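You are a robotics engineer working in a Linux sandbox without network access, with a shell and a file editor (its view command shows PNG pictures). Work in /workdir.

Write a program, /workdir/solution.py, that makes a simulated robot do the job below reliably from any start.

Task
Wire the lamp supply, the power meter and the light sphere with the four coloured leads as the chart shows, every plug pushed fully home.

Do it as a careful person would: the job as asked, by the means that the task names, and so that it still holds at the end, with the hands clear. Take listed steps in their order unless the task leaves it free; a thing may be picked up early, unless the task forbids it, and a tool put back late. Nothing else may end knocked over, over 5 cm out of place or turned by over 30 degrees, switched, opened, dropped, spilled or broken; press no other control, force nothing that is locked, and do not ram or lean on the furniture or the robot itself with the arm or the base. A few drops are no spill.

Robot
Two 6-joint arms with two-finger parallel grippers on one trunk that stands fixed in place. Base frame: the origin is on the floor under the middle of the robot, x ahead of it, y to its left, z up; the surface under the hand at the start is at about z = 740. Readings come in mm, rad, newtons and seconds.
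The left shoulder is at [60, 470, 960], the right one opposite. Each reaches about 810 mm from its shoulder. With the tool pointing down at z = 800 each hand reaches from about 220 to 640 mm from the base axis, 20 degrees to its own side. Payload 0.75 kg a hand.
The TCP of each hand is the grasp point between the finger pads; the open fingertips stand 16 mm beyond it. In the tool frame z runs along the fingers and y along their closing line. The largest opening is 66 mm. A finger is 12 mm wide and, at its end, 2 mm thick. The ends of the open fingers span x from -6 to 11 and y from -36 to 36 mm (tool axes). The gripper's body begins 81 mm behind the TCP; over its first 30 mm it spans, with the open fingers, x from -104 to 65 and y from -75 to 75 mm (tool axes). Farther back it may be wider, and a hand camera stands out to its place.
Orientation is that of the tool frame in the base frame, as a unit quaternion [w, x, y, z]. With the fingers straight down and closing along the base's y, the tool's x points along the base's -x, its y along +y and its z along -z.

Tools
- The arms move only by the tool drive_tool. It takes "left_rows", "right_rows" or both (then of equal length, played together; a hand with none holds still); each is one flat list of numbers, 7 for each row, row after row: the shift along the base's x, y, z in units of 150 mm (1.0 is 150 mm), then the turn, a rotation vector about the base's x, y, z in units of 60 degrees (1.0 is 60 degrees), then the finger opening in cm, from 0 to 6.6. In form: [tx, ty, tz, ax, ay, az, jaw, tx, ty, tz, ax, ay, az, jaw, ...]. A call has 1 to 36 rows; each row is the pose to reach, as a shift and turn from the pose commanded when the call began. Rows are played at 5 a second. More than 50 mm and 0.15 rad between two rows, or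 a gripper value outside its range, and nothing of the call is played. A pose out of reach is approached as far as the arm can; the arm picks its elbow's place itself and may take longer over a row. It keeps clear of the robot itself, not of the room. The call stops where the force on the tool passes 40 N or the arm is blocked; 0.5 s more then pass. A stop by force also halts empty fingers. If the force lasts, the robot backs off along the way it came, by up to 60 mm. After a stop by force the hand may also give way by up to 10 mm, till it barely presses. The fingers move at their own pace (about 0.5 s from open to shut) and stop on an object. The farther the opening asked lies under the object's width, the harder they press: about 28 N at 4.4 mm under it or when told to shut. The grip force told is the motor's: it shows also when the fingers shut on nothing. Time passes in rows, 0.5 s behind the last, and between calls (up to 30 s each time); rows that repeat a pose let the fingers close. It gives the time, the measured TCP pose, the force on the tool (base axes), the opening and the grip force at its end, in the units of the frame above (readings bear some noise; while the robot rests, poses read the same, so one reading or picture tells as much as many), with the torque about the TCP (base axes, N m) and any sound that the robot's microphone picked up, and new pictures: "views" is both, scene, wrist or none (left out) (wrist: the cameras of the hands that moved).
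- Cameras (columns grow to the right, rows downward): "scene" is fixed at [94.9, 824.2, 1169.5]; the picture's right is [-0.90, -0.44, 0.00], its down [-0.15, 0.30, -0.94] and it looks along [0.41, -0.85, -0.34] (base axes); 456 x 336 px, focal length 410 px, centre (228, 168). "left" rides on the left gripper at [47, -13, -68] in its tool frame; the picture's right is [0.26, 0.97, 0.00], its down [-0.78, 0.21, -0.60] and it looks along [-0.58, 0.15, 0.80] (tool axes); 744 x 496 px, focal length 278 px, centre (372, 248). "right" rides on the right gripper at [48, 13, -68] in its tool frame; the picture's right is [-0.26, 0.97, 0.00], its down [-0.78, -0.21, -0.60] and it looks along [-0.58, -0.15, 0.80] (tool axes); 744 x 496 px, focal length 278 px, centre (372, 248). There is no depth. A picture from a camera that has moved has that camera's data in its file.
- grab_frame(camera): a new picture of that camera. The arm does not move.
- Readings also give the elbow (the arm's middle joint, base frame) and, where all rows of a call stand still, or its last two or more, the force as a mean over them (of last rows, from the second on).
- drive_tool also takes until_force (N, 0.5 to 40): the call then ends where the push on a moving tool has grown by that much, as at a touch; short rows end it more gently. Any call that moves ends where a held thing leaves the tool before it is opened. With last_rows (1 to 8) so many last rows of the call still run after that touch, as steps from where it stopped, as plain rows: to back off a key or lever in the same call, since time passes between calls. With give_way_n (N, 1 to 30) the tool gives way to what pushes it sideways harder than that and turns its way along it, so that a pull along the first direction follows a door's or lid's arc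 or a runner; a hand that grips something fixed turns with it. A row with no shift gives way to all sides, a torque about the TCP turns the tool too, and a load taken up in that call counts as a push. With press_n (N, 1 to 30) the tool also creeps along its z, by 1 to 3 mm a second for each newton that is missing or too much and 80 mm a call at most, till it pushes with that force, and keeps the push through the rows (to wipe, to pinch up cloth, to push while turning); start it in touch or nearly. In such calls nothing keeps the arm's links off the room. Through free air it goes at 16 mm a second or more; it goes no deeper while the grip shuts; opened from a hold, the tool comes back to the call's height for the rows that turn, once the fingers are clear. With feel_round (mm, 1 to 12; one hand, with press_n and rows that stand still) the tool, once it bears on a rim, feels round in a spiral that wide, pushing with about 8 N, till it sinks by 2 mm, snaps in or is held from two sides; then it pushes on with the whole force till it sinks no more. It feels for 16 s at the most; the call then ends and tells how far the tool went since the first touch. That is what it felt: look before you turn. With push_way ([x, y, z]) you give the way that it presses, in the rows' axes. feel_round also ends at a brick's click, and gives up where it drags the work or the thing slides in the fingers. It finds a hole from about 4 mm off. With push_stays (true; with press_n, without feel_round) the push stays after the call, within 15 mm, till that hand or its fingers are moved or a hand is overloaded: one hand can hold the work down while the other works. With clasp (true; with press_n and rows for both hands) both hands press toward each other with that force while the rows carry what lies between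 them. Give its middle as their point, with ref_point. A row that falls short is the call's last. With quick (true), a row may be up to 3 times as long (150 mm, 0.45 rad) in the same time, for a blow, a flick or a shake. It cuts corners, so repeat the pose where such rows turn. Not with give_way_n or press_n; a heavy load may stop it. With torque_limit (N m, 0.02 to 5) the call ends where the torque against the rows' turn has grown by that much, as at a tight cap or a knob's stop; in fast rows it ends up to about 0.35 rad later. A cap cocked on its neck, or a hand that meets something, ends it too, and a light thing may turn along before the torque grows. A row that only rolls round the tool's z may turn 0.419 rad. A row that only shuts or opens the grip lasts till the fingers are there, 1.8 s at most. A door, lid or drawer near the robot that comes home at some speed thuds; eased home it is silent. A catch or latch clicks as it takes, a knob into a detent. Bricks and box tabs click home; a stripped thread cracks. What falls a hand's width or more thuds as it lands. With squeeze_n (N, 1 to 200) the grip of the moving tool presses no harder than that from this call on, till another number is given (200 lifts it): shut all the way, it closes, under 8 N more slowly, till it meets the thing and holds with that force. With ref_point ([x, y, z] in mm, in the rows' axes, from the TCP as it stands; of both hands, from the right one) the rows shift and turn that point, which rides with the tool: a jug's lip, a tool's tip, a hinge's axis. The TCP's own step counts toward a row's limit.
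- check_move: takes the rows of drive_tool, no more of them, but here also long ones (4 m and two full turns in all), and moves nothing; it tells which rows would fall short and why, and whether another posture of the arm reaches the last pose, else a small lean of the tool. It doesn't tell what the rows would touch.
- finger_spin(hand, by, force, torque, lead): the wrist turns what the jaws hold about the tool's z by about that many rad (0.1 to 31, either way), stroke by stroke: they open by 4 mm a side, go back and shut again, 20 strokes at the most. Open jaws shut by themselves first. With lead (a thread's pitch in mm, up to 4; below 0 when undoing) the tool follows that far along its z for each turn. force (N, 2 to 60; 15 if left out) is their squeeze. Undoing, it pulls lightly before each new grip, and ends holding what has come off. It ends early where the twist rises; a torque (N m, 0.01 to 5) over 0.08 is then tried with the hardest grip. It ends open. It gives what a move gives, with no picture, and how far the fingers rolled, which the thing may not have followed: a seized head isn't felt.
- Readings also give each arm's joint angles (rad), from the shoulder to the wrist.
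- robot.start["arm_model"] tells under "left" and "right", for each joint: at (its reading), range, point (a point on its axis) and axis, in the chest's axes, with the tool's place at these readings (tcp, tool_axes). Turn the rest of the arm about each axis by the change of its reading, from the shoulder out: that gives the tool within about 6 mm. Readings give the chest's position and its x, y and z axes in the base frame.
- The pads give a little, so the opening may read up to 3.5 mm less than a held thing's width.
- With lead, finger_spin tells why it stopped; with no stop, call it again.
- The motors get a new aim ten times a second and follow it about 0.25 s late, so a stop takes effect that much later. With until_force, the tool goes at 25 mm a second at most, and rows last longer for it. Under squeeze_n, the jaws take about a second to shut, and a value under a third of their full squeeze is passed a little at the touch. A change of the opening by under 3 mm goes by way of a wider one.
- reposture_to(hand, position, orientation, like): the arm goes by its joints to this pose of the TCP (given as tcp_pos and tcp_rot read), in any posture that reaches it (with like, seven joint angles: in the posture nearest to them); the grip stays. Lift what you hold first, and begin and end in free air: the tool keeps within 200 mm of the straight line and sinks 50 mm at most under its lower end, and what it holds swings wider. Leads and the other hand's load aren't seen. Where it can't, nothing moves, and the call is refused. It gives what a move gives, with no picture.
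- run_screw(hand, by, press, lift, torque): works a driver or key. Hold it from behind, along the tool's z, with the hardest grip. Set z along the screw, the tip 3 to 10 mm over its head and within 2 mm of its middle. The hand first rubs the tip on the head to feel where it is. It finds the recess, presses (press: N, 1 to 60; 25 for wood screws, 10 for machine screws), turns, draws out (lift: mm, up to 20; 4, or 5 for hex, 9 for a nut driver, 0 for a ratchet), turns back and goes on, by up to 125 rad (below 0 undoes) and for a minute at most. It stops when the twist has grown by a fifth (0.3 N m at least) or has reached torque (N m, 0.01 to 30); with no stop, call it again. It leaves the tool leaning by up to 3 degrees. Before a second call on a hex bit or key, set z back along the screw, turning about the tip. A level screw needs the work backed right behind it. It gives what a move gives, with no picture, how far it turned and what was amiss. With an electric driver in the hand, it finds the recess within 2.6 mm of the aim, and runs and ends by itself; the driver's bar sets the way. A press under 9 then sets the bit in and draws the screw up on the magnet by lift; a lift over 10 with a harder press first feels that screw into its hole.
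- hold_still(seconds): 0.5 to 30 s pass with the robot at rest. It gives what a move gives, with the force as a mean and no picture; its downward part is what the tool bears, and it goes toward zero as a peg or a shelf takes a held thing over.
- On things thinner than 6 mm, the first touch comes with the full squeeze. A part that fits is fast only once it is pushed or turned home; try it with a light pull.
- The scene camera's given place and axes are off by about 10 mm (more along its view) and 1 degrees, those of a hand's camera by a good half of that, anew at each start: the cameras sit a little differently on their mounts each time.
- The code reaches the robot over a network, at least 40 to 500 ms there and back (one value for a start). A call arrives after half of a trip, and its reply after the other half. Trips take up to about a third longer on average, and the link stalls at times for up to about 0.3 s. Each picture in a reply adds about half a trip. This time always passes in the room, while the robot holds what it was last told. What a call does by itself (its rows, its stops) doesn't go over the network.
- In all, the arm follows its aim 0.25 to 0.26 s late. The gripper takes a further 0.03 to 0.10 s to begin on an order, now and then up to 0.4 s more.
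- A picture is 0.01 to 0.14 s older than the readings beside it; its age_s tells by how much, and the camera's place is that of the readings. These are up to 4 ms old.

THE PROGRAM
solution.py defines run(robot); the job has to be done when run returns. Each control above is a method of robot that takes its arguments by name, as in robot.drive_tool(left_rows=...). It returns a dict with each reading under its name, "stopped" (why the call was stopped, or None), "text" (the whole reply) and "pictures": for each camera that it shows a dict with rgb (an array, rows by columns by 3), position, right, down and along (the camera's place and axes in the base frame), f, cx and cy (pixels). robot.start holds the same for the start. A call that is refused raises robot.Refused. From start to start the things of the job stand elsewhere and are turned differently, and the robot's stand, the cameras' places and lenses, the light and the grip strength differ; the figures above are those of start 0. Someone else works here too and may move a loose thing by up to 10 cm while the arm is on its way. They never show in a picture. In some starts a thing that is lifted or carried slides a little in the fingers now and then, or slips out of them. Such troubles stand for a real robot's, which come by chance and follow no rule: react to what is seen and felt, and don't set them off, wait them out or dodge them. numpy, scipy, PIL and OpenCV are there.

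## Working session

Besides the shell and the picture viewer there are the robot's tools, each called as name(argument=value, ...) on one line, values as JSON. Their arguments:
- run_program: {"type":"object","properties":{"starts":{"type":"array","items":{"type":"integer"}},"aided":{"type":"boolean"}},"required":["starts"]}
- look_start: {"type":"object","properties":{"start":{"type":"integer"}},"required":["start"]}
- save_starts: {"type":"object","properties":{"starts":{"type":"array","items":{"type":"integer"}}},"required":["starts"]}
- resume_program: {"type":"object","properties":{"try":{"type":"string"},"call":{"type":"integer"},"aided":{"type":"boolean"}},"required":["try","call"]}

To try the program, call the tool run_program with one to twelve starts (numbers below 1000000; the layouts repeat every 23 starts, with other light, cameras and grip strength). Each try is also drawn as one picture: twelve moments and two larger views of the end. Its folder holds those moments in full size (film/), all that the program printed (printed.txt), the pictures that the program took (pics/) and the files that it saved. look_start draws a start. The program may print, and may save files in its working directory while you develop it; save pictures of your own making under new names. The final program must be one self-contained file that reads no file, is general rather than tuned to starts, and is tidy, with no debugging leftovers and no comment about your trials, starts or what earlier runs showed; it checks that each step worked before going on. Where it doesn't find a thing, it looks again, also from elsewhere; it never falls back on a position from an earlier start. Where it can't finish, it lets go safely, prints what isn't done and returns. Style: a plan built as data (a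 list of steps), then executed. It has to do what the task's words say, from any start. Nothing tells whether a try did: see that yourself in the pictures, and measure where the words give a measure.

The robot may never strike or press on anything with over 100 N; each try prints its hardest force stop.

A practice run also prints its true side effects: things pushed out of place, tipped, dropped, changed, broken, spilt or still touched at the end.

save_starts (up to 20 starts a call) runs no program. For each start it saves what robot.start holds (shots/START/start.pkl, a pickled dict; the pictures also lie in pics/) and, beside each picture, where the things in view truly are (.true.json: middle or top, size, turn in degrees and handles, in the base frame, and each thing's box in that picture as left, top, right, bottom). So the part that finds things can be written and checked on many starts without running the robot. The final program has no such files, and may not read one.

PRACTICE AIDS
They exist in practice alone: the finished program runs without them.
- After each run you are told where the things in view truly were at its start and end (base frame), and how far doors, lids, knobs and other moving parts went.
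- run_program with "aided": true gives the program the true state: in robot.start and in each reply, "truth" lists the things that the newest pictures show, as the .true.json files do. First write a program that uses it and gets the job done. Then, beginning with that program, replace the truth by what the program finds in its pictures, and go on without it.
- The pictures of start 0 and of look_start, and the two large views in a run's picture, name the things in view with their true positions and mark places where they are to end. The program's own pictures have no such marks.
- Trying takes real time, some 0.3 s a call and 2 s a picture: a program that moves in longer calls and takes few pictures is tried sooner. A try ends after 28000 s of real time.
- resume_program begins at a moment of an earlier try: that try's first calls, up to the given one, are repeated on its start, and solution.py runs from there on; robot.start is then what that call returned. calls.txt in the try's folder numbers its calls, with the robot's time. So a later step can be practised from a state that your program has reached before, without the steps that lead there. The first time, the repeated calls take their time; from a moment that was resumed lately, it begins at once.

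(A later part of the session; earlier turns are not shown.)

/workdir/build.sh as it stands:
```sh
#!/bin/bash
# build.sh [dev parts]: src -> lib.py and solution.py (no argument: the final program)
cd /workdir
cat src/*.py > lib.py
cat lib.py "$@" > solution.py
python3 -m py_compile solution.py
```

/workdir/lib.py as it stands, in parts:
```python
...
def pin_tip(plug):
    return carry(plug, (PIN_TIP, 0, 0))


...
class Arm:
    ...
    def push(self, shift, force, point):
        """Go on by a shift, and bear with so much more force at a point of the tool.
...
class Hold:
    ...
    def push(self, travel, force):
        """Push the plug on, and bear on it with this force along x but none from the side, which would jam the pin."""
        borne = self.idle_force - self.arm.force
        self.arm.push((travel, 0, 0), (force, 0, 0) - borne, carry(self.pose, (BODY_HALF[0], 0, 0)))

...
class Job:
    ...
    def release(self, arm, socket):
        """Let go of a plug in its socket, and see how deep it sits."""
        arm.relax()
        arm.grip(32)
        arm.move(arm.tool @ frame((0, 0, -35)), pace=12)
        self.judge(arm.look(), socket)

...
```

```bash
cd /workdir && cat src/g_main.py; cat tr.sh lg.sh pushes.py; ls
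```

```text
# ---------------------------------------------------------------- the plan

@dataclass
class Step:
    action: str
    target: object
    tries: int = 2

    def __str__(self):
        names = SOCKETS[self.target] if self.target in SOCKET_COLOUR else self.target
        return f"{self.action} {' and '.join(np.atleast_1d(names))}"


SURVEY = [Step("find", colour, tries=1) for colour in WIRING]
PREPARATION = [*(Step("calibrate", hand) for hand in HANDS), *SURVEY,
               *(Step("compare", colours, tries=1) for colours in itertools.combinations(WIRING, 2))]
INSPECTION = [Step("inspect", socket, tries=1) for socket in range(len(SOCKETS))]
FINISH = [Step("park", hand) for hand in HANDS]
ROUNDS = 5


def wiring_plan(job):
    """The steps that are still needed, as things stand."""
    lying = {}
    for colour, sockets in LEAD_SOCKETS.items():
        lying.update(zip([socket for socket in sockets if socket not in job.depths], job.known(colour)))
    order = best_order(lying, job.depths, job.layers)
    order += [socket for socket in job.undone() if socket not in order]
    return [Step("connect", socket, tries=5) for socket in order] + INSPECTION


def execute(robot, job, steps):
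    for step in steps:
        for _ in range(step.tries):
            try:
                getattr(job, step.action)(step.target)
                print(f"{step}: done")
                break
            except (Trouble, robot.Refused) as trouble:
                print(f"{step}: {trouble}")
                recover(robot, job, isinstance(trouble, Snag))


def recover(robot, job, caught):
    for way_out in (lambda: job.let_go(caught), lambda: job.let_go(True), job.open_hands):
        try:
            return way_out()
        except (Trouble, robot.Refused) as trouble:
            print(f"letting go: {trouble}")


def run(robot):
    job = Job(robot)
    execute(robot, job, PREPARATION)
    for _ in range(ROUNDS):
        if job.ready and job.undone():
            execute(robot, job, SURVEY)
            execute(robot, job, wiring_plan(job))
    execute(robot, job, FINISH)
    for socket in job.undone():
        print(f"Not done: the {SOCKET_COLOUR[socket]} plug is not home in {SOCKETS[socket]}.")
    if not job.undone():
        print("All eight plugs are home.")
#!/bin/bash
# tr.sh run-prefix: troubles per try
for d in runs/$1*; do echo "== ${d#runs/} $(grep -E '^cpu' $d/printed.txt) $(grep -c '  TAKE' $d/printed.txt) takes $(grep -c "snap" $d/printed.txt) snaps"; awk '/^    (held|see|track|depth)/{v=($1=="depth")?$3:$2} /^(connect|inspect|find|park|calibrate|letting|Not done|Traceback|[A-Za-z]*Error)|PUSH_HOME|DRAW|!call.*(stopped|reach|thud|pop)/ && !/: done$/ && !/still empty/{print "  v" v, substr($0,1,110)}' $d/printed.txt; done
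#!/bin/bash
# lg.sh run from to : log lines between two view ids
awk -v a=$2 -v b=$3 '/^    (held|see|track|depth)/{v=($1=="depth")?$3:$2} v>=a && v<=b' runs/$1/printed.txt | grep -v ": done$" | sed -E 's/\[ +/[/g; s/ +\]/]/g; s/  +/ /g; s/-0\.([] ])/0\1/g' | cut -c1-${4:-150}
import re,glob,sys,numpy as np
np.set_printoptions(precision=1,suppress=True,linewidth=200)
num=lambda s:np.array([float(x) for x in re.findall(r'-?\d+\.?\d*',s)])
rows=[]
for f in sorted(sum((glob.glob(f'runs/{p}*/printed.txt') for p in sys.argv[2:]),[])):
    P=[];snap=False
    for l in open(f):
        if l.startswith('  ENTER'): k=l.split()[1:3];P=[]
        if l.startswith('    held') and 'tip' in l: tip=num(l.split('tip')[1])
        if "'snap'" in l: snap=True
        if l.startswith('    push'): P.append((num(l),snap,tip[0]));snap=False
        if l.startswith('    depth') and P:
            big=[i for i,p in enumerate(P) if p[0][3]>=9]
            if big: rows.append((f[14:-12],k,P[big[0]-1],P[big[0]:],float(l.split()[3])))
            P=[]
from collections import Counter
print(Counter(next((i for i,p in enumerate(r[3]) if p[1]),-1) for r in rows))
for n,k,p0,P,d in rows:
    if not P[0][1] or np.linalg.norm(P[-1][0][7:])>float(sys.argv[1]):
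        print(n,k[0],k[1][0],'F0',p0[0][7:].round(),'tip %.0f'%P[0][2],*[f"| {p[0][4:7]} d{(p[0][7:]-p0[0][7:]).round()}{'*'*p[1]}" for p in P],d)
print('after-snap travel',np.percentile([r[3][-1][0][4] for r in rows if len(r[3])>1 and r[3][-2][1]],[5,25,50,75,90,97,100]))
__pycache__
an1.py
an2.py
an3.py
an4.py
ba.py
build.sh
dev1.py
dev2.py
dev3.py
dev4.py
devbody.py
devhead.py
devpick.py
devpress.py
ed.py
fing.py
fing2.py
geo.py
kin.py
layouts.py
lg.sh
lib.py
lifts.py
montage.py
pics
plugm.py
pushes.py
runs
sfm.py
shots
show.py
solution.py
src
src_009
src_010
src_012
src_014
start0
t1.py
t10.py
t11.py
t12.py
t13.py
t14.py
t15.py
t2.py
t3.py
t4.py
t5.py
t6.py
t7.py
t8.py
t9.py
t_all.py
t_cal.py
t_dim.py
t_first.py
t_held.py
t_mask.py
t_plug.py
tmp
tr.sh
tset.py
undefined.py
vv.py
xlib.py
```

```bash
cd /workdir && cat > devpress.py <<'EOF'

def _insert(job):
    hold=job.hold
    hold.push(9-pin_tip(hold.plug)[0],5)
    job.hold,job.depths[hold.socket]=None,0.0
    job.release(hold.arm,hold.socket)
Job.insert=_insert
EOF
./build.sh devhead.py devpress.py && grep -n "PIN_LENGTH *=\|RELIEF_END *=\|BODY_HALF *=" src/*.py
```

```text
src/a_geometry.py:40:BODY_HALF = np.array([16.0, 6.5, 6.5])
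src/a_geometry.py:41:PIN_LENGTH = 17.0
src/a_geometry.py:44:RELIEF_END = -26.0
```

run_program(starts=[151,137,154], aided=true)

```text
start 151: the program ran to its end; ended at 747 s after 485 calls; force stops 0; side effects: none; picture: runs/016_start151/film.png
truly, at the start (base frame, mm): red lead middle [314.0, 62.0, 742.0]; red plug middle [420.0, 120.0, 746.0], turned -94.0 degrees; red plug middle [410.0, -10.0, 747.0], turned -94.0 degrees; black lead middle [319.0, 304.0, 742.0]; black plug middle [414.0, 378.0, 746.0], turned -85.0 degrees; black plug middle [425.0, 248.0, 746.0], turned -85.0 degrees; yellow lead middle [396.0, -291.0, 743.0]; yellow plug middle [466.0, -194.0, 746.0], turned -68.0 degrees; yellow plug middle [513.0, -314.0, 746.0], turned -68.0 degrees; blue lead middle [412.0, 30.0, 743.0]; blue plug middle [510.0, 99.0, 746.0], turned -87.0 degrees; blue plug middle [516.0, -31.0, 746.0], turned -87.0 degrees
truly, at the end (base frame, mm): red lead middle [449.0, 224.0, 768.0]; red plug middle [542.0, 315.0, 785.0], turned -90.0 degrees; red plug middle [542.0, 135.0, 785.0], turned -90.0 degrees; black lead middle [449.0, 176.0, 769.0]; black plug middle [542.0, 265.0, 785.0], turned -90.0 degrees; black plug middle [542.0, 85.0, 785.0], turned -90.0 degrees; yellow lead middle [455.0, -93.0, 765.0]; yellow plug middle [542.0, 15.0, 785.0], turned -89.0 degrees; yellow plug middle [542.0, -175.0, 785.0], turned -90.0 degrees; blue lead middle [451.0, -127.0, 769.0]; blue plug middle [542.0, -35.0, 785.0], turned -89.0 degrees; blue plug middle [542.0, -225.0, 785.0], turned -90.0 degrees

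start 137: the program ran to its end; ended at 672 s after 422 calls; force stops 0; side effects: none; picture: runs/016_start137/film.png
truly, at the start (base frame, mm): red lead middle [258.0, 30.0, 744.0]; red plug middle [373.0, 61.0, 746.0], turned -108.0 degrees; red plug middle [334.0, -63.0, 747.0], turned -109.0 degrees; black lead middle [247.0, 243.0, 743.0]; black plug middle [323.0, 335.0, 746.0], turned -72.0 degrees; black plug middle [363.0, 211.0, 746.0], turned -72.0 degrees; yellow lead middle [248.0, -230.0, 743.0]; yellow plug middle [364.0, -203.0, 746.0], turned -109.0 degrees; yellow plug middle [321.0, -325.0, 746.0], turned -109.0 degrees; blue lead middle [307.0, -78.0, 743.0]; blue plug middle [396.0, 3.0, 746.0], turned -81.0 degrees; blue plug middle [417.0, -125.0, 746.0], turned -81.0 degrees
truly, at the end (base frame, mm): red lead middle [352.0, 161.0, 768.0]; red plug middle [442.0, 265.0, 785.0], turned -89.0 degrees; red plug middle [442.0, 85.0, 785.0], turned -90.0 degrees; black lead middle [350.0, 135.0, 768.0]; black plug middle [442.0, 215.0, 785.0], turned -90.0 degrees; black plug middle [442.0, 35.0, 785.0], turned -90.0 degrees; yellow lead middle [350.0, -135.0, 769.0]; yellow plug middle [442.0, -35.0, 785.0], turned -90.0 degrees; yellow plug middle [442.0, -225.0, 785.0], turned -90.0 degrees; blue lead middle [376.0, -145.0, 778.0]; blue plug middle [442.0, -85.0, 785.0], turned -90.0 degrees; blue plug middle [442.0, -275.0, 785.0], turned -91.0 degrees

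start 154: the program ran to its end; ended at 858 s after 564 calls; force stops 0; side effects: none; picture: runs/016_start154/film.png
truly, at the start (base frame, mm): red lead middle [240.0, 59.0, 744.0]; red plug middle [326.0, 152.0, 746.0], turned -68.0 degrees; red plug middle [349.0, 19.0, 748.0], turned -75.0 degrees; black lead middle [346.0, 370.0, 743.0]; black plug middle [464.0, 388.0, 746.0], turned -114.0 degrees; black plug middle [410.0, 269.0, 746.0], turned -114.0 degrees; yellow lead middle [250.0, -271.0, 743.0]; yellow plug middle [349.0, -205.0, 746.0], turned -89.0 degrees; yellow plug middle [351.0, -335.0, 746.0], turned -89.0 degrees; blue lead middle [289.0, -36.0, 743.0]; blue plug middle [410.0, -32.0, 746.0], turned -120.0 degrees; blue plug middle [342.0, -143.0, 746.0], turned -121.0 degrees
truly, at the end (base frame, mm): red lead middle [384.0, 189.0, 761.0]; red plug middle [443.0, 265.0, 785.0], turned -90.0 degrees; red plug middle [442.0, 85.0, 785.0], turned -90.0 degrees; black lead middle [349.0, 128.0, 768.0]; black plug middle [443.0, 215.0, 785.0], turned -90.0 degrees; black plug middle [442.0, 35.0, 785.0], turned -90.0 degrees; yellow lead middle [350.0, -130.0, 770.0]; yellow plug middle [442.0, -35.0, 785.0], turned -90.0 degrees; yellow plug middle [442.0, -225.0, 785.0], turned -91.0 degrees; blue lead middle [351.0, -179.0, 768.0]; blue plug middle [442.0, -85.0, 785.0], turned -90.0 degrees; blue plug middle [442.0, -275.0, 785.0], turned -90.0 degrees
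```

```bash
cd /workdir && ./tr.sh 016; for d in runs/016*; do echo $d; grep -E "PUSH_HOME|push|snap|depth" $d/printed.txt | sed -E 's/\[ +/[/g; s/ +\]/]/g; s/  +/ /g; s/-0\.([] ])/0\1/g' | cut -c1-120 | awk '/PUSH_HOME/{p=1} p{print} /depth/{p=0}' | head -50; done
```

```text
== 016_start137 cpu 29 calls 422 views 150 8 takes 8 snaps
  v25   PUSH_HOME 7
  v42   PUSH_HOME 0
  v57   PUSH_HOME 2
  v72   PUSH_HOME 5
  v91   PUSH_HOME 4
  v108   PUSH_HOME 6
  v123   PUSH_HOME 3
  v139   PUSH_HOME 1
== 016_start151 cpu 45 calls 485 views 166 10 takes 8 snaps
  v27   PUSH_HOME 3
  v43   PUSH_HOME 0
  v58   PUSH_HOME 4
  v75   PUSH_HOME 6
  v92   PUSH_HOME 7
  v97 connect meter OUT N: another lead lies over the blue plug
  v97   DRAW_OUT 5
  v98   DRAWN (-102,-98,6.5 y90 u-0 r0)
  v104 connect meter OUT N: another lead lies over the blue plug
  v104   DRAW_OUT 5
  v105   DRAWN (-177,-178,6.5 y42 u-0 r0)
  v122   PUSH_HOME 5
  v138   PUSH_HOME 2
  v154   PUSH_HOME 1
== 016_start154 cpu 56 calls 564 views 191 13 takes 8 snaps
  v29   PUSH_HOME 2
  v46   PUSH_HOME 3
  v50 connect supply L: another lead lies over the red plug
  v50   DRAW_OUT 0
  v51   DRAWN (-184,202,6.5 y-57 u-0 r0)
  v56 connect supply L: another lead hangs over the red plug
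  v56   DRAW_OUT 0
  v59   DRAWN (-170,281,6.5 y-121 u-0 r0)
  v65 connect supply L: another lead hangs over the red plug
  v65   DRAW_OUT 0
  v68       !call 212 stopped in row 2 (left hand): the held thing left the tool; the commanded pose i 
  v68   DRAWN (-105,323,6.5 y-155 u-0 r0)
  v81 connect supply L: the red plug sits badly in the fingers
  v101   PUSH_HOME 0
  v116   PUSH_HOME 1
  v131   PUSH_HOME 5
  v146   PUSH_HOME 4
  v161   PUSH_HOME 6
  v164 connect sphere N: another lead lies over the blue plug
  v164   DRAW_OUT 7
  v165   DRAWN (-171,-78,6.5 y-61 u-0 r0)
  v180   PUSH_HOME 7
runs/016_start137
 PUSH_HOME 7
 push [3 0 0] [13.1 0.8 0.3] went [3. 0.9 1.4] F [-17.1 -5.1 1.7]
 !call 66 {'heard': 'snap'}
 push [2 0 0] [3.5 0 0.5] went [4. 0.3 1.6] F [-15.9 -2.7 0.9]
 push [1.5 0. 0.] [4.7 2.4 -0.3] went [0.6 0.9 -0.3] F [-24.1 -7. 0.]
 depth 7 26 17.6
 PUSH_HOME 0
 push [3 0 0] [13.6 0.1 0.2] went [3.4 -0.5 0.9] F [-15.1 2.4 1.6]
 !call 115 {'heard': 'snap'}
 push [2 0 0] [4.1 -0.2 -0.5] went [3.8 -0.1 1.5] F [-15.5 2.1 3.2]
 push [1.5 0. 0.] [3.7 -0.5 1.1] went [0.2 -0.1 -0.1] F [-23.5 5.1 2.6]
 depth 0 43 17.2
 PUSH_HOME 2
 push [3 0 0] [13.2 -0.7 0.3] went [2.4 0.2 0.4] F [-14.4 4.9 1.6]
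 !call 160 {'heard': 'snap'}
 push [2 0 0] [5. -1.3 -0.1] went [4.4 -0.9 1.5] F [-22.2 9.4 1.2]
 push [1.5 0. 0.] [-2.8 3.2 -0.5] went [0.3 -0.2 -0.9] F [-17.9 3.8 3.4]
 depth 2 58 18.4
 PUSH_HOME 5
 push [3 0 0] [12.6 1.8 0.8] went [2.1 0.2 0.6] F [-14.3 -6.2 1.1]
 !call 205 {'heard': 'snap'}
 push [2 0 0] [5.4 2.2 -0.2] went [4.5 1.3 2.] F [-21.2 -12.2 0.3]
 push [1.5 0. 0.] [-1.5 -3.8 -1.] went [0.1 -0.2 -0.5] F [-18.7 -4.6 2.2]
 depth 5 73 17.4
 PUSH_HOME 4
 push [3 0 0] [11.6 0. -1.] went [1.5 0.2 0.2] F [-13.1 -3.7 1.7]
 !call 257 {'heard': 'snap'}
 push [2 0 0] [6.6 5.8 -1.] went [4.9 1.3 1.6] F [-17.2 -9.1 1.8]
 push [1.5 0. 0.] [2.5 0.4 -0.9] went [0.2 0.1 -0.2] F [-24.1 -13.8 3.]
 depth 4 92 17.1
 PUSH_HOME 6
 push [3 0 0] [13.6 2.2 0.8] went [1.9 1.4 1.3] F [-16.3 -4.1 1.7]
 !call 306 {'heard': 'snap'}
 push [2 0 0] [3.8 1.2 1.1] went [3.7 0.4 0.7] F [-21.9 -7.5 0.3]
 push [1.5 0. 0.] [-1.8 -2.2 -0.3] went [0.1 0.1 -0.2] F [-21.6 -4.6 2.5]
 depth 6 109 17.4
 PUSH_HOME 3
 push [3 0 0] [13.1 -0.1 -0.1] went [6.3 1.5 0.6] F [-12.9 4.2 1.1]
 !call 351 {'heard': 'snap'}
 push [2 0 0] [7.7 -3.6 -1.2] went [5.4 -0.4 1.3] F [-19.6 7.9 1.1]
 push [1.5 0. 0.] [1. 0.1 -1.1] went [0.4 -1.1 -0.9] F [-22.5 10.4 2.7]
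 depth 3 124 18.2
 PUSH_HOME 1
 push [3 0 0] [13.2 0.2 0.4] went [6. 0.6 1.7] F [-14.1 3.5 2.3]
 !call 397 {'heard': 'snap'}
 push [2 0 0] [5. 0. 0.2] went [4.4 0.2 1.7] F [-16.6 2.8 0.7]
 push [1.5 0. 0.] [2.5 -0.7 -1.4] went [0.2 -0.2 -0.4] F [-20.7 5.5 2.1]
 depth 1 140 18.3
runs/016_start151
 PUSH_HOME 3
 push [3 0 0] [12.7 -0.5 0.5] went [5.5 1.5 1.2] F [-18. 8.8 0.8]
 push [2 0 0] [3.8 1.1 -0.9] went [3.1 0.8 0.8] F [-18.6 5.1 1.4]
 !call 71 {'heard': 'snap'}
 push [2 0 0] [5.2 -2.6 -0.2] went [1.5 -0.4 0.] F [-24.6 8.1 1.3]
 push [1.5 0. 0.] [-0.8 0.4 -0.3] went [0.1 -0.3 -0.1] F [-26. 8.5 2.1]
 depth 3 28 17.8
 PUSH_HOME 0
 push [3 0 0] [13.6 -1.1 0.4] went [1.5 -0.3 0.9] F [-20.1 4.4 1.5]
 !call 117 {'heard': 'snap'}
 push [2 0 0] [0.2 2.3 -0.2] went [4.2 1.1 0.4] F [-17.5 1.3 2.7]
 push [1.5 0. 0.] [2.8 -0.8 1.] went [0.2 -0.1 0.2] F [-23.2 3. 2.4]
 depth 0 44 18.0
 PUSH_HOME 4
 push [3 0 0] [12.3 0.2 0.7] went [3.6 -0.7 1.6] F [-19.3 10.6 1.4]
 !call 164 {'heard': 'snap'}
 push [2 0 0] [2.8 0.5 -0.8] went [3.9 1.5 0] F [-17.6 4.4 2.2]
 push [1.5 0. 0.] [4.5 -5.7 0] went [-0.1 -0.6 0.1] F [-25.3 15.8 1.]
 depth 4 61 16.1
 PUSH_HOME 6
 push [3 0 0] [12.3 1.3 0.4] went [3.5 1.1 1.6] F [-17.6 -7.1 1.3]
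 !call 213 {'heard': 'snap'}
 push [2 0 0] [3.2 -0.8 -0.7] went [3.8 -0.4 1.4] F [-17.6 -5. 1.2]
 push [1.5 0. 0.] [3.2 1.3 -0.8] went [0.7 0.5 0] F [-21.9 -5.2 4.]
 depth 6 76 17.5
 PUSH_HOME 7
 push [3 0 0] [13.1 0.6 0.3] went [6.1 0.2 2.5] F [-14.3 -2.7 1.4]
 !call 261 {'heard': 'snap'}
 push [2 0 0] [6.7 1.6 -0.6] went [3. 0.2 0.6] F [-19.9 -4.4 0.7]
 push [1.5 0. 0.] [1.1 -0.1 -1.3] went [0.1 0.1 -0.3] F [-22.4 -4.7 4.3]
 depth 7 94 18.2
 PUSH_HOME 5
 push [3 0 0] [12.4 -0.3 0.2] went [0.2 0.3 -0.7] F [-21.1 -11.3 3.]
 !call 365 {'heard': 'snap'}
 push [2 0 0] [2.1 -0.7 0.7] went [6. -1.3 2.8] F [-20.4 -8.3 2.]
 push [1.5 0. 0.] [2.8 2.3 -0.3] went [0.3 0.7 -0.4] F [-25. -12.1 2.8]
 depth 5 123 17.7
 PUSH_HOME 2
 push [3 0 0] [13.7 -0.3 0.1] went [1.7 0.1 0] F [-20.1 7.7 1.9]
 !call 412 {'heard': 'snap'}
 push [2 0 0] [2.7 1.5 0.] went [5.4 1.5 1.6] F [-20.9 5.7 2.6]
 push [1.5 0. 0.] [1.9 -0.5 0.7] went [0.3 -0.3 0.3] F [-27.6 9. 3.6]
 depth 2 139 18.1
 PUSH_HOME 1
 push [3 0 0] [13.1 0.9 -0.3] went [6.2 0.3 2.7] F [-14. 1.4 1.1]
 !call 458 {'heard': 'snap'}
 push [2 0 0] [7.7 -0.7 -0.9] went [3.1 -0.1 0.7] F [-19.6 1.9 1.2]
 push [1.5 0. 0.] [2.1 -0.2 -0.8] went [0.1 0 -0.2] F [-23. 2.6 2.5]
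 depth 1 155 18.7
runs/016_start154
 PUSH_HOME 2
 push [3 0 0] [13.5 -2. 0.4] went [3.4 -0.9 1.8] F [-16.7 9.3 1.2]
 !call 74 {'heard': 'snap'}
 push [2 0 0] [2.8 2.5 -0.8] went [4. 0.7 0.5] F [-17.2 5. 2.8]
 push [1.5 0. 0.] [2.3 -1.8 0.8] went [0.1 -0.4 -0.1] F [-20.7 7. 2.5]
 depth 2 30 17.1
 PUSH_HOME 3
 push [3 0 0] [13.5 -0.5 1.] went [5.1 1.2 1.4] F [-16.4 9.6 0.3]
 push [2 0 0] [3. 2.5 -0.5] went [2.2 0.3 0.] F [-16.8 4.5 1.1]
 !call 123 {'heard': 'snap'}
 push [2 0 0] [4.7 -2.5 0.3] went [2.3 0 0] F [-23.9 8.9 0.8]
 push [1.5 0. 0.] [-2.5 1.8 0.] went [0.1 -0.3 -0.1] F [-22.2 8.3 1.6]
 depth 3 47 17.7
 PUSH_HOME 0
 push [3 0 0] [12.6 0.6 -1.] went [2.5 0.3 0.1] F [-15.9 3.6 3.]
 !call 299 {'heard': 'snap'}
 push [2 0 0] [2.8 0.3 0.1] went [3.7 0.5 0.9] F [-13.8 0.5 0.6]
 push [1.5 0. 0.] [4.9 -2.8 -2.3] went [0.4 -0.7 -0.3] F [-21.8 4.6 4.6]
 depth 0 102 17.9
 PUSH_HOME 1
 push [3 0 0] [13.6 0.2 -0.1] went [4. 0 0.5] F [-16.4 5.3 2.5]
 !call 343 {'heard': 'snap'}
 push [2 0 0] [4.1 1.2 0.5] went [4.8 0.7 1.8] F [-17.2 1.9 1.8]
 push [1.5 0. 0.] [3.3 -2.2 -0.2] went [0.4 -0.6 0.] F [-22.3 5.5 1.8]
 depth 1 117 17.9
 PUSH_HOME 5
 push [3 0 0] [13. 1.6 0.7] went [3.4 0.2 1.] F [-15.2 -7.5 1.3]
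 !call 388 {'heard': 'snap'}
 push [2 0 0] [3.8 -1.4 -0.4] went [4.5 -0.1 1.] F [-18.1 -5.9 1.1]
 push [1.5 0. 0.] [0.9 0.2 -0.6] went [0.1 0.4 0] F [-21.5 -8.2 2.4]
 depth 5 132 17.5
 PUSH_HOME 4
 push [3 0 0] [15. 3.8 0.4] went [2.5 1.4 0.8] F [-19.3 -12.1 0.6]
 !call 432 {'heard': 'snap'}
 push [2 0 0] [-0.3 -5.5 -0.6] went [3.5 -1.2 -0.1] F [-16.7 -4.2 1.3]
 push [1.5 0. 0.] [2.3 2.4 0.1] went [0.1 0.1 -0.1] F [-20.1 -8. 1.5]
 depth 4 147 18.0
 PUSH_HOME 6
 push [3 0 0] [13. 1.4 -0.5] went [2.4 0.1 0.2] F [-15.7 -4.2 1.7]
 !call 476 {'heard': 'snap'}
 push [2 0 0] [2.7 0.1 -0.5] went [4.1 0.1 0.8] F [-17.4 -4.4 1.3]
 push [1.5 0. 0.] [1. -0.1 -0.9] went [0.1 0.2 -0.3] F [-19.6 -4.1 4.1]
 depth 6 162 17.2
 PUSH_HOME 7
 push [3 0 0] [12.6 0.3 0.6] went [1.7 0.1 -0.2] F [-15.7 -3.7 1.2]
 !call 538 {'heard': 'snap'}
 push [2 0 0] [3.5 -0.4 -0.4] went [4.1 -0.2 0.8] F [-17.7 -3.2 1.7]
 push [1.5 0. 0.] [1.5 0.1 0.1] went [0.2 0.4 -0.4] F [-20.1 -2.2 0.5]
 depth 7 181 17.8
```

View /workdir/runs/016_start154/film.png

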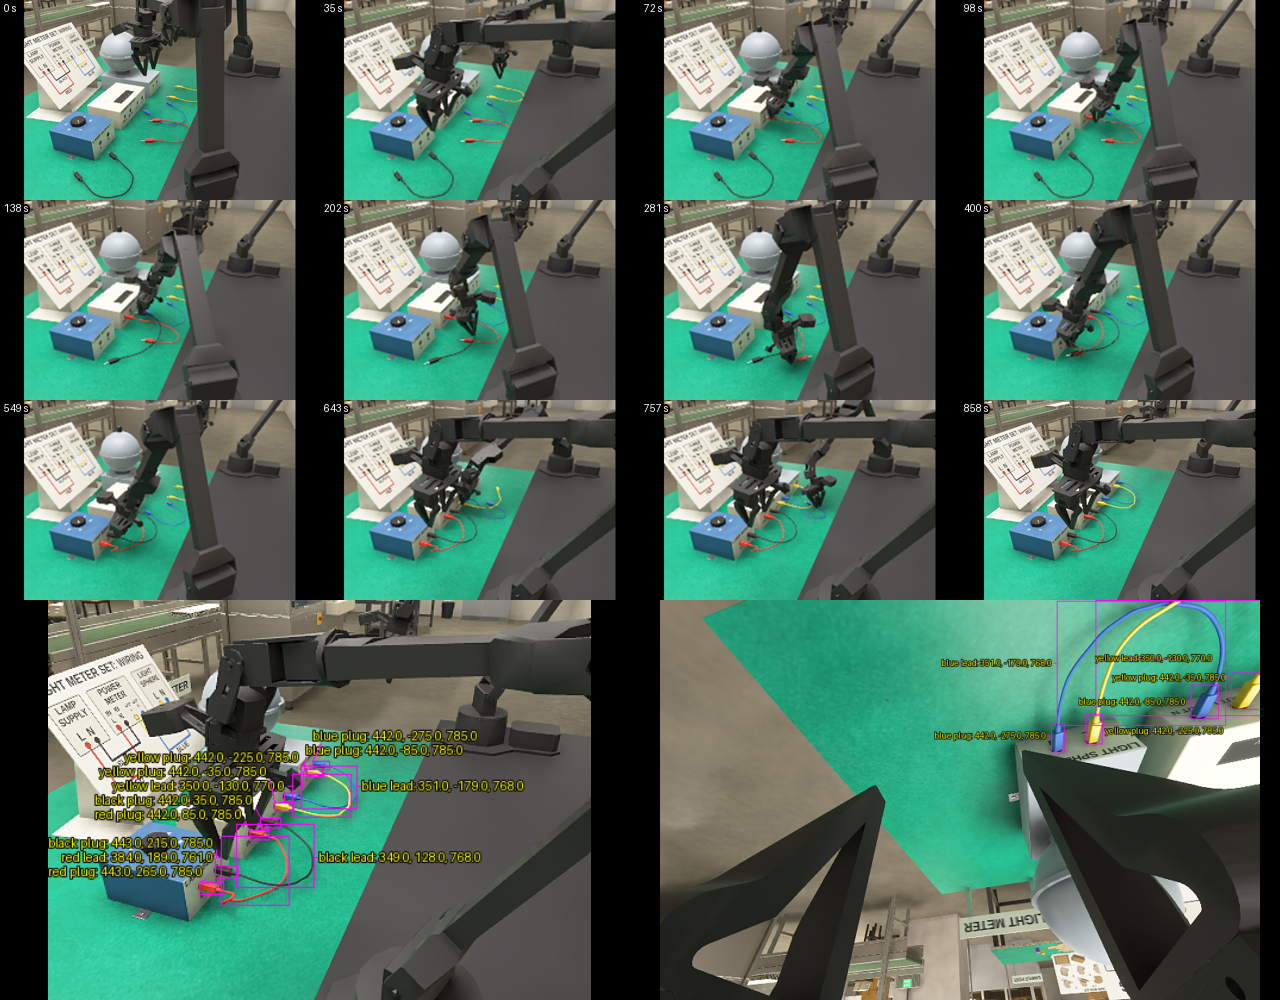

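```bash
cd /workdir && grep ORDER runs/016_start154/printed.txt; grep upper runs/016_start154/printed.txt; ./lg.sh 016_start154 47 90 170; python3 vv.py 016_start154 3 0.6 50 51 55 56 59 64 65 68 70
```

```text
ORDER [2, 3, 0, 1, 5, 4, 6, 7] [ 1.  0.  1.  0.  0. -1.  0. -1.] 0(-133,151,7.0 y21 u2 r-8) 2(-108,20,6.7 y14 u0 r-4) 1(1,393,6.5 y-21 u0 r-1) 3(-51,273,6.5 y-22 u-0 r1) 4(-109,-205,7.0 y2 u1 r7) 6(-107,-335,6.7 y1 u-0 r-1) 5(-48,-29,6.4 y-30 u-0 r7) 7(-116,-141,6.5 y-31 u0 r-2)
    upper 12 ('red', 'blue') [-215.1    3.9    0. ] red
 depth 3 47 17.7
 see 48 look_ red(-129,152,6.6 y13 u0 r3) blue(-49,-32,6.5 y-25 u-0 r4)
 TAKE 0 red (-129,152,6.6 y13 u0 r3) left tilt 23 roll 0 yaw 0.0 cost 0.6 call 130
 see 49 hover red(-130,152,6.8 y14 u0 r1)
 down err [-1.6 3.1 1.] tips 14.6 F [-1.1 2.8 3.1]
 track 50 (-130,152,7.1 y14 u0 r2)
connect supply L: another lead lies over the red plug
 DRAW_OUT 0
 see 51 look_ red(-129,152,7.2 y13 u0 r-1) blue(-49,-32,6.5 y-26 u-0 r3)
 down err [-1. -1. -5.9] tips 5.4 F [-0.4 0.2 2.2]
 down err [-0.2 -0.1 -5.3] tips 2.0 F [-1.7 0.8 3.7]
 push [0 0 -1] (0, 0, -2) went [0.1 -0.1 -0.1] F [-0.3 1.3 8.8]
 push [0 0 -1] (0, 0, -2) went [0.1 -0.2 0] F [-0.1 0.7 14.5]
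 grip 1.9 tips [-160.8 144.4 1.2] [-1.6 1. 11.4]
 DRAWN (-184,202,6.5 y-57 u-0 r0)
 see 53 look_ red(-216,222,7.1 y-146 u-1 r13) black(-70,283,6.8 y47 u2 r0)
 TAKE 0 red (-216,222,7.1 y-146 u-1 r13) left tilt 23 roll 0 yaw 0.0 cost 0.8 call 153
 see 54 hover red(-220,216,7.1 y-145 u7 r-47)
 down err [8.8 -7.7 1.7] tips 14.8 F [0. 0.8 8.4]
 track 55 (-215,216,7.8 y-144 u0 r4)
 down err [4.6 -5.6 0.9] tips 1.8 F [-1.3 4.1 17.4]
 track 56 (-218,219,8.7 y-146 u2 r32)
 over 57 [182.5 0. 0.]
 over 58 [227. 0. 0.]
connect supply L: another lead hangs over the red plug
 LAY (-218,219,7.4 y-146 u-0 r0) call 164
 DRAW_OUT 0
 see 59 look_ red(-211,228,6.7 y-144 u-0 r-18) black(-70,283,6.7 y48 u1 r-0)
 down err [-1.9 -2.1 -5.3] tips 5.9 F [2.5 -0.9 4.1]
 down err [-0.6 -0.9 -2.8] tips 3.8 F [-0.4 1.4 11.6]
 down err [-1.1 -1.6 -3.2] tips 3.9 F [-3.1 3.6 12.7]
 grip 4.0 tips [-178.1 249.5 2.7] [0.7 -1.2 7.]
 DRAWN (-170,281,6.5 y-121 u-0 r0)
 see 61 look_ red(-166,282,6.5 y-129 u-0 r2) black(-70,282,6.8 y50 u1 r-1)
 TAKE 0 red (-166,282,6.5 y-129 u-0 r2) left tilt 23 roll 0 yaw 0.0 cost 0.6 call 184
 see 62 hover red(-169,277,8.5 y-130 u2 r32) black(-70,281,7.2 y50 u0 r-13)
 down err [1.3 -0.9 -2.8] tips 11.4 F [1. -0.3 3.2]
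 track 63 (-168,278,8.9 y-131 u1 r27)
 down err [4.7 -2. -2.] tips 3.4 F [-4.1 2.2 3.3]
 track 64 (-169,277,8.6 y-131 u2 r26)
 down err [5.2 -3.4 -2.3] tips 2.2 F [-1.9 1.4 3.7]
 track 65 (-169,278,8.5 y-132 u2 r28)
 over 66 [17.1 0. 0.]
 over 67 [45.2 0. 0.]
connect supply L: another lead hangs over the red plug
 LAY (-169,278,7.3 y-132 u-0 r0) call 197
 DRAW_OUT 0
 see 68 look_ red(-163,288,6.7 y-134 u-1 r-6) black(-69,282,6.8 y54 u0 r1)
 down err [-1. -1.2 -3.9] tips 7.4 F [0.9 0.3 4.]
 down err [0.3 0.6 -1.5] tips 3.7 F [-3.5 1.8 12.2]
 down err [-0.5 -1.3 -1.8] tips 3.9 F [-1.8 1.6 11.3]
 down err [-0.2 0.7 -2.3] tips 3.9 F [-5.5 2.3 12.9]
 !call 212 stopped in row 2 (left hand): the held thing left the tool; the commanded pose i 
 grip 3.1 tips [-132.7 316.7 4.6] [-3.1 1.2 2.]
 DRAWN (-105,323,6.5 y-155 u-0 r0)
 see 70 look_ red(-107,324,6.6 y-164 u-0 r-17) black(-69,281,6.9 y54 u0 r1)
 TAKE 0 red (-107,324,6.6 y-164 u-0 r-17) left tilt 15 roll 10 yaw 0.0 cost 3.8 call 218
 see 71 hover red(-112,320,7.3 y-166 u2 r6) black(-70,278,6.5 y54 u-1 r-2)
 down err [-1.2 -0.2 -4.8] tips 7.7 F [-1.1 0.4 2.6]
 track 72 (-109,319,7.9 y-166 u3 r16)
 down err [-0.9 0.6 -3.9] tips 1.6 F [-5.8 2.6 7.6]
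 track 73 (-109,319,8.1 y-166 u2 r16)
 over 74 [9.1 0. 0.]
 GRIP 11.8 32.6
 ENTER 0 left [0.9 0.] call 227
 held 75 m1.00 slip [-1.8 0.1 1.1 -0.1 1.6] pads [-3. -0.1 -0.6] up -0.1 tip [-117.4 312.1 45.]
 held 76 m0.95 slip [-0.6 -0.2 0.9 0.3 2.5] pads [-2.4 0.1 -1.6] up -3.3 tip [-15.8 261.5 35.2]
 hole [264.6 44.9] TIP [-15.4 -2.9 -9.4]
 held 77 m0.95 slip [-0.4 -0.1 0.4 0.1 0.9] pads [-2.3 0.1 -1.6] up -1.6 tip [-4.3 264.2 44.1]
 hole [264.5 44.6] TIP [-4.1 -0.2 -0.5]
 held 78 m0.95 slip [0.1 0. -0.1 -0.3 -0.7] pads [-2.5 0 -1.2] up -0.3 tip [0.8 264.5 43.9]
 hole [264.4 44.6] TIP [0.8 0 -0.8]
 push [5.5 0. 0.] (2, 0, 0) went [1.1 -1. -1.3] F [-15. 4.4 8.5]
 held 79 m1.00 slip [-0.3 0. 0.2 0 -3.] pads [-2.3 0. -1.4] up 1.6 tip [1.1 264.3 43.7]
 held 80 m1.00 slip [0. 0 0.1 0.2 -0.4] pads [-2.3 0. -1.5] up -0.7 tip [0.8 264.3 44.]
 hole [264.3 44.7] TIP [0.8 0. -1.]
 push [5.5 0. 0.] (2, 0, 0) went [1.1 -0.5 0.2] F [-17.6 7.1 8.6]
 held 81 m1.00 slip [0. 0. 0 0.1 -1.1] pads [-2.4 0 -1.4] up -0.6 tip [1.1 264.4 43.6]
connect supply L: the red plug sits badly in the fingers
 LAY (-140,265,6.5 y0 u-0 r0) call 243
 see 82 look_ red(-131,268,6.6 y-21 u0 r-6) black(-60,248,6.8 y38 u0 r1)
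 TAKE 0 red (-131,268,6.6 y-21 u0 r-6) left tilt 23 roll 10 yaw 0.0 cost 1.8 call 250
 see 83 hover red(-137,268,16.4 y-15 u-22 r4) black(-64,248,8.3 y41 u1 r-10)
 see 84 hover red(-136,267,17.7 y-15 u-24 r5) black(-59,247,6.6 y38 u0 r-0)
 down err [-0.2 1.6 -1.3] tips 24.3 F [0.5 -0.8 3.4]
 track 85 (-131,267,6.8 y-21 u-3 r-11)
 down err [2.8 -2.7 1.7] tips 3.4 F [-9.3 5.7 14.5]
 track 86 (-133,264,12.2 y-14 u-18 r6)
 down err [0 2.4 -1.3] tips 8.0 F [0.7 -0.9 3.9]
 track 87 (-134,265,13.0 y-15 u-20 r4)
 down err [-1. 0.9 -1.5] tips 8.2 F [1.1 -0.5 3.8]
 track 88 (-134,265,13.1 y-16 u-19 r3)
 over 89 [39.9 0. 0.]
 over 90 [22.1 0. 0.]
 GRIP 11.8 33.1
 ENTER 0 left [0.6 8.] call 267
```

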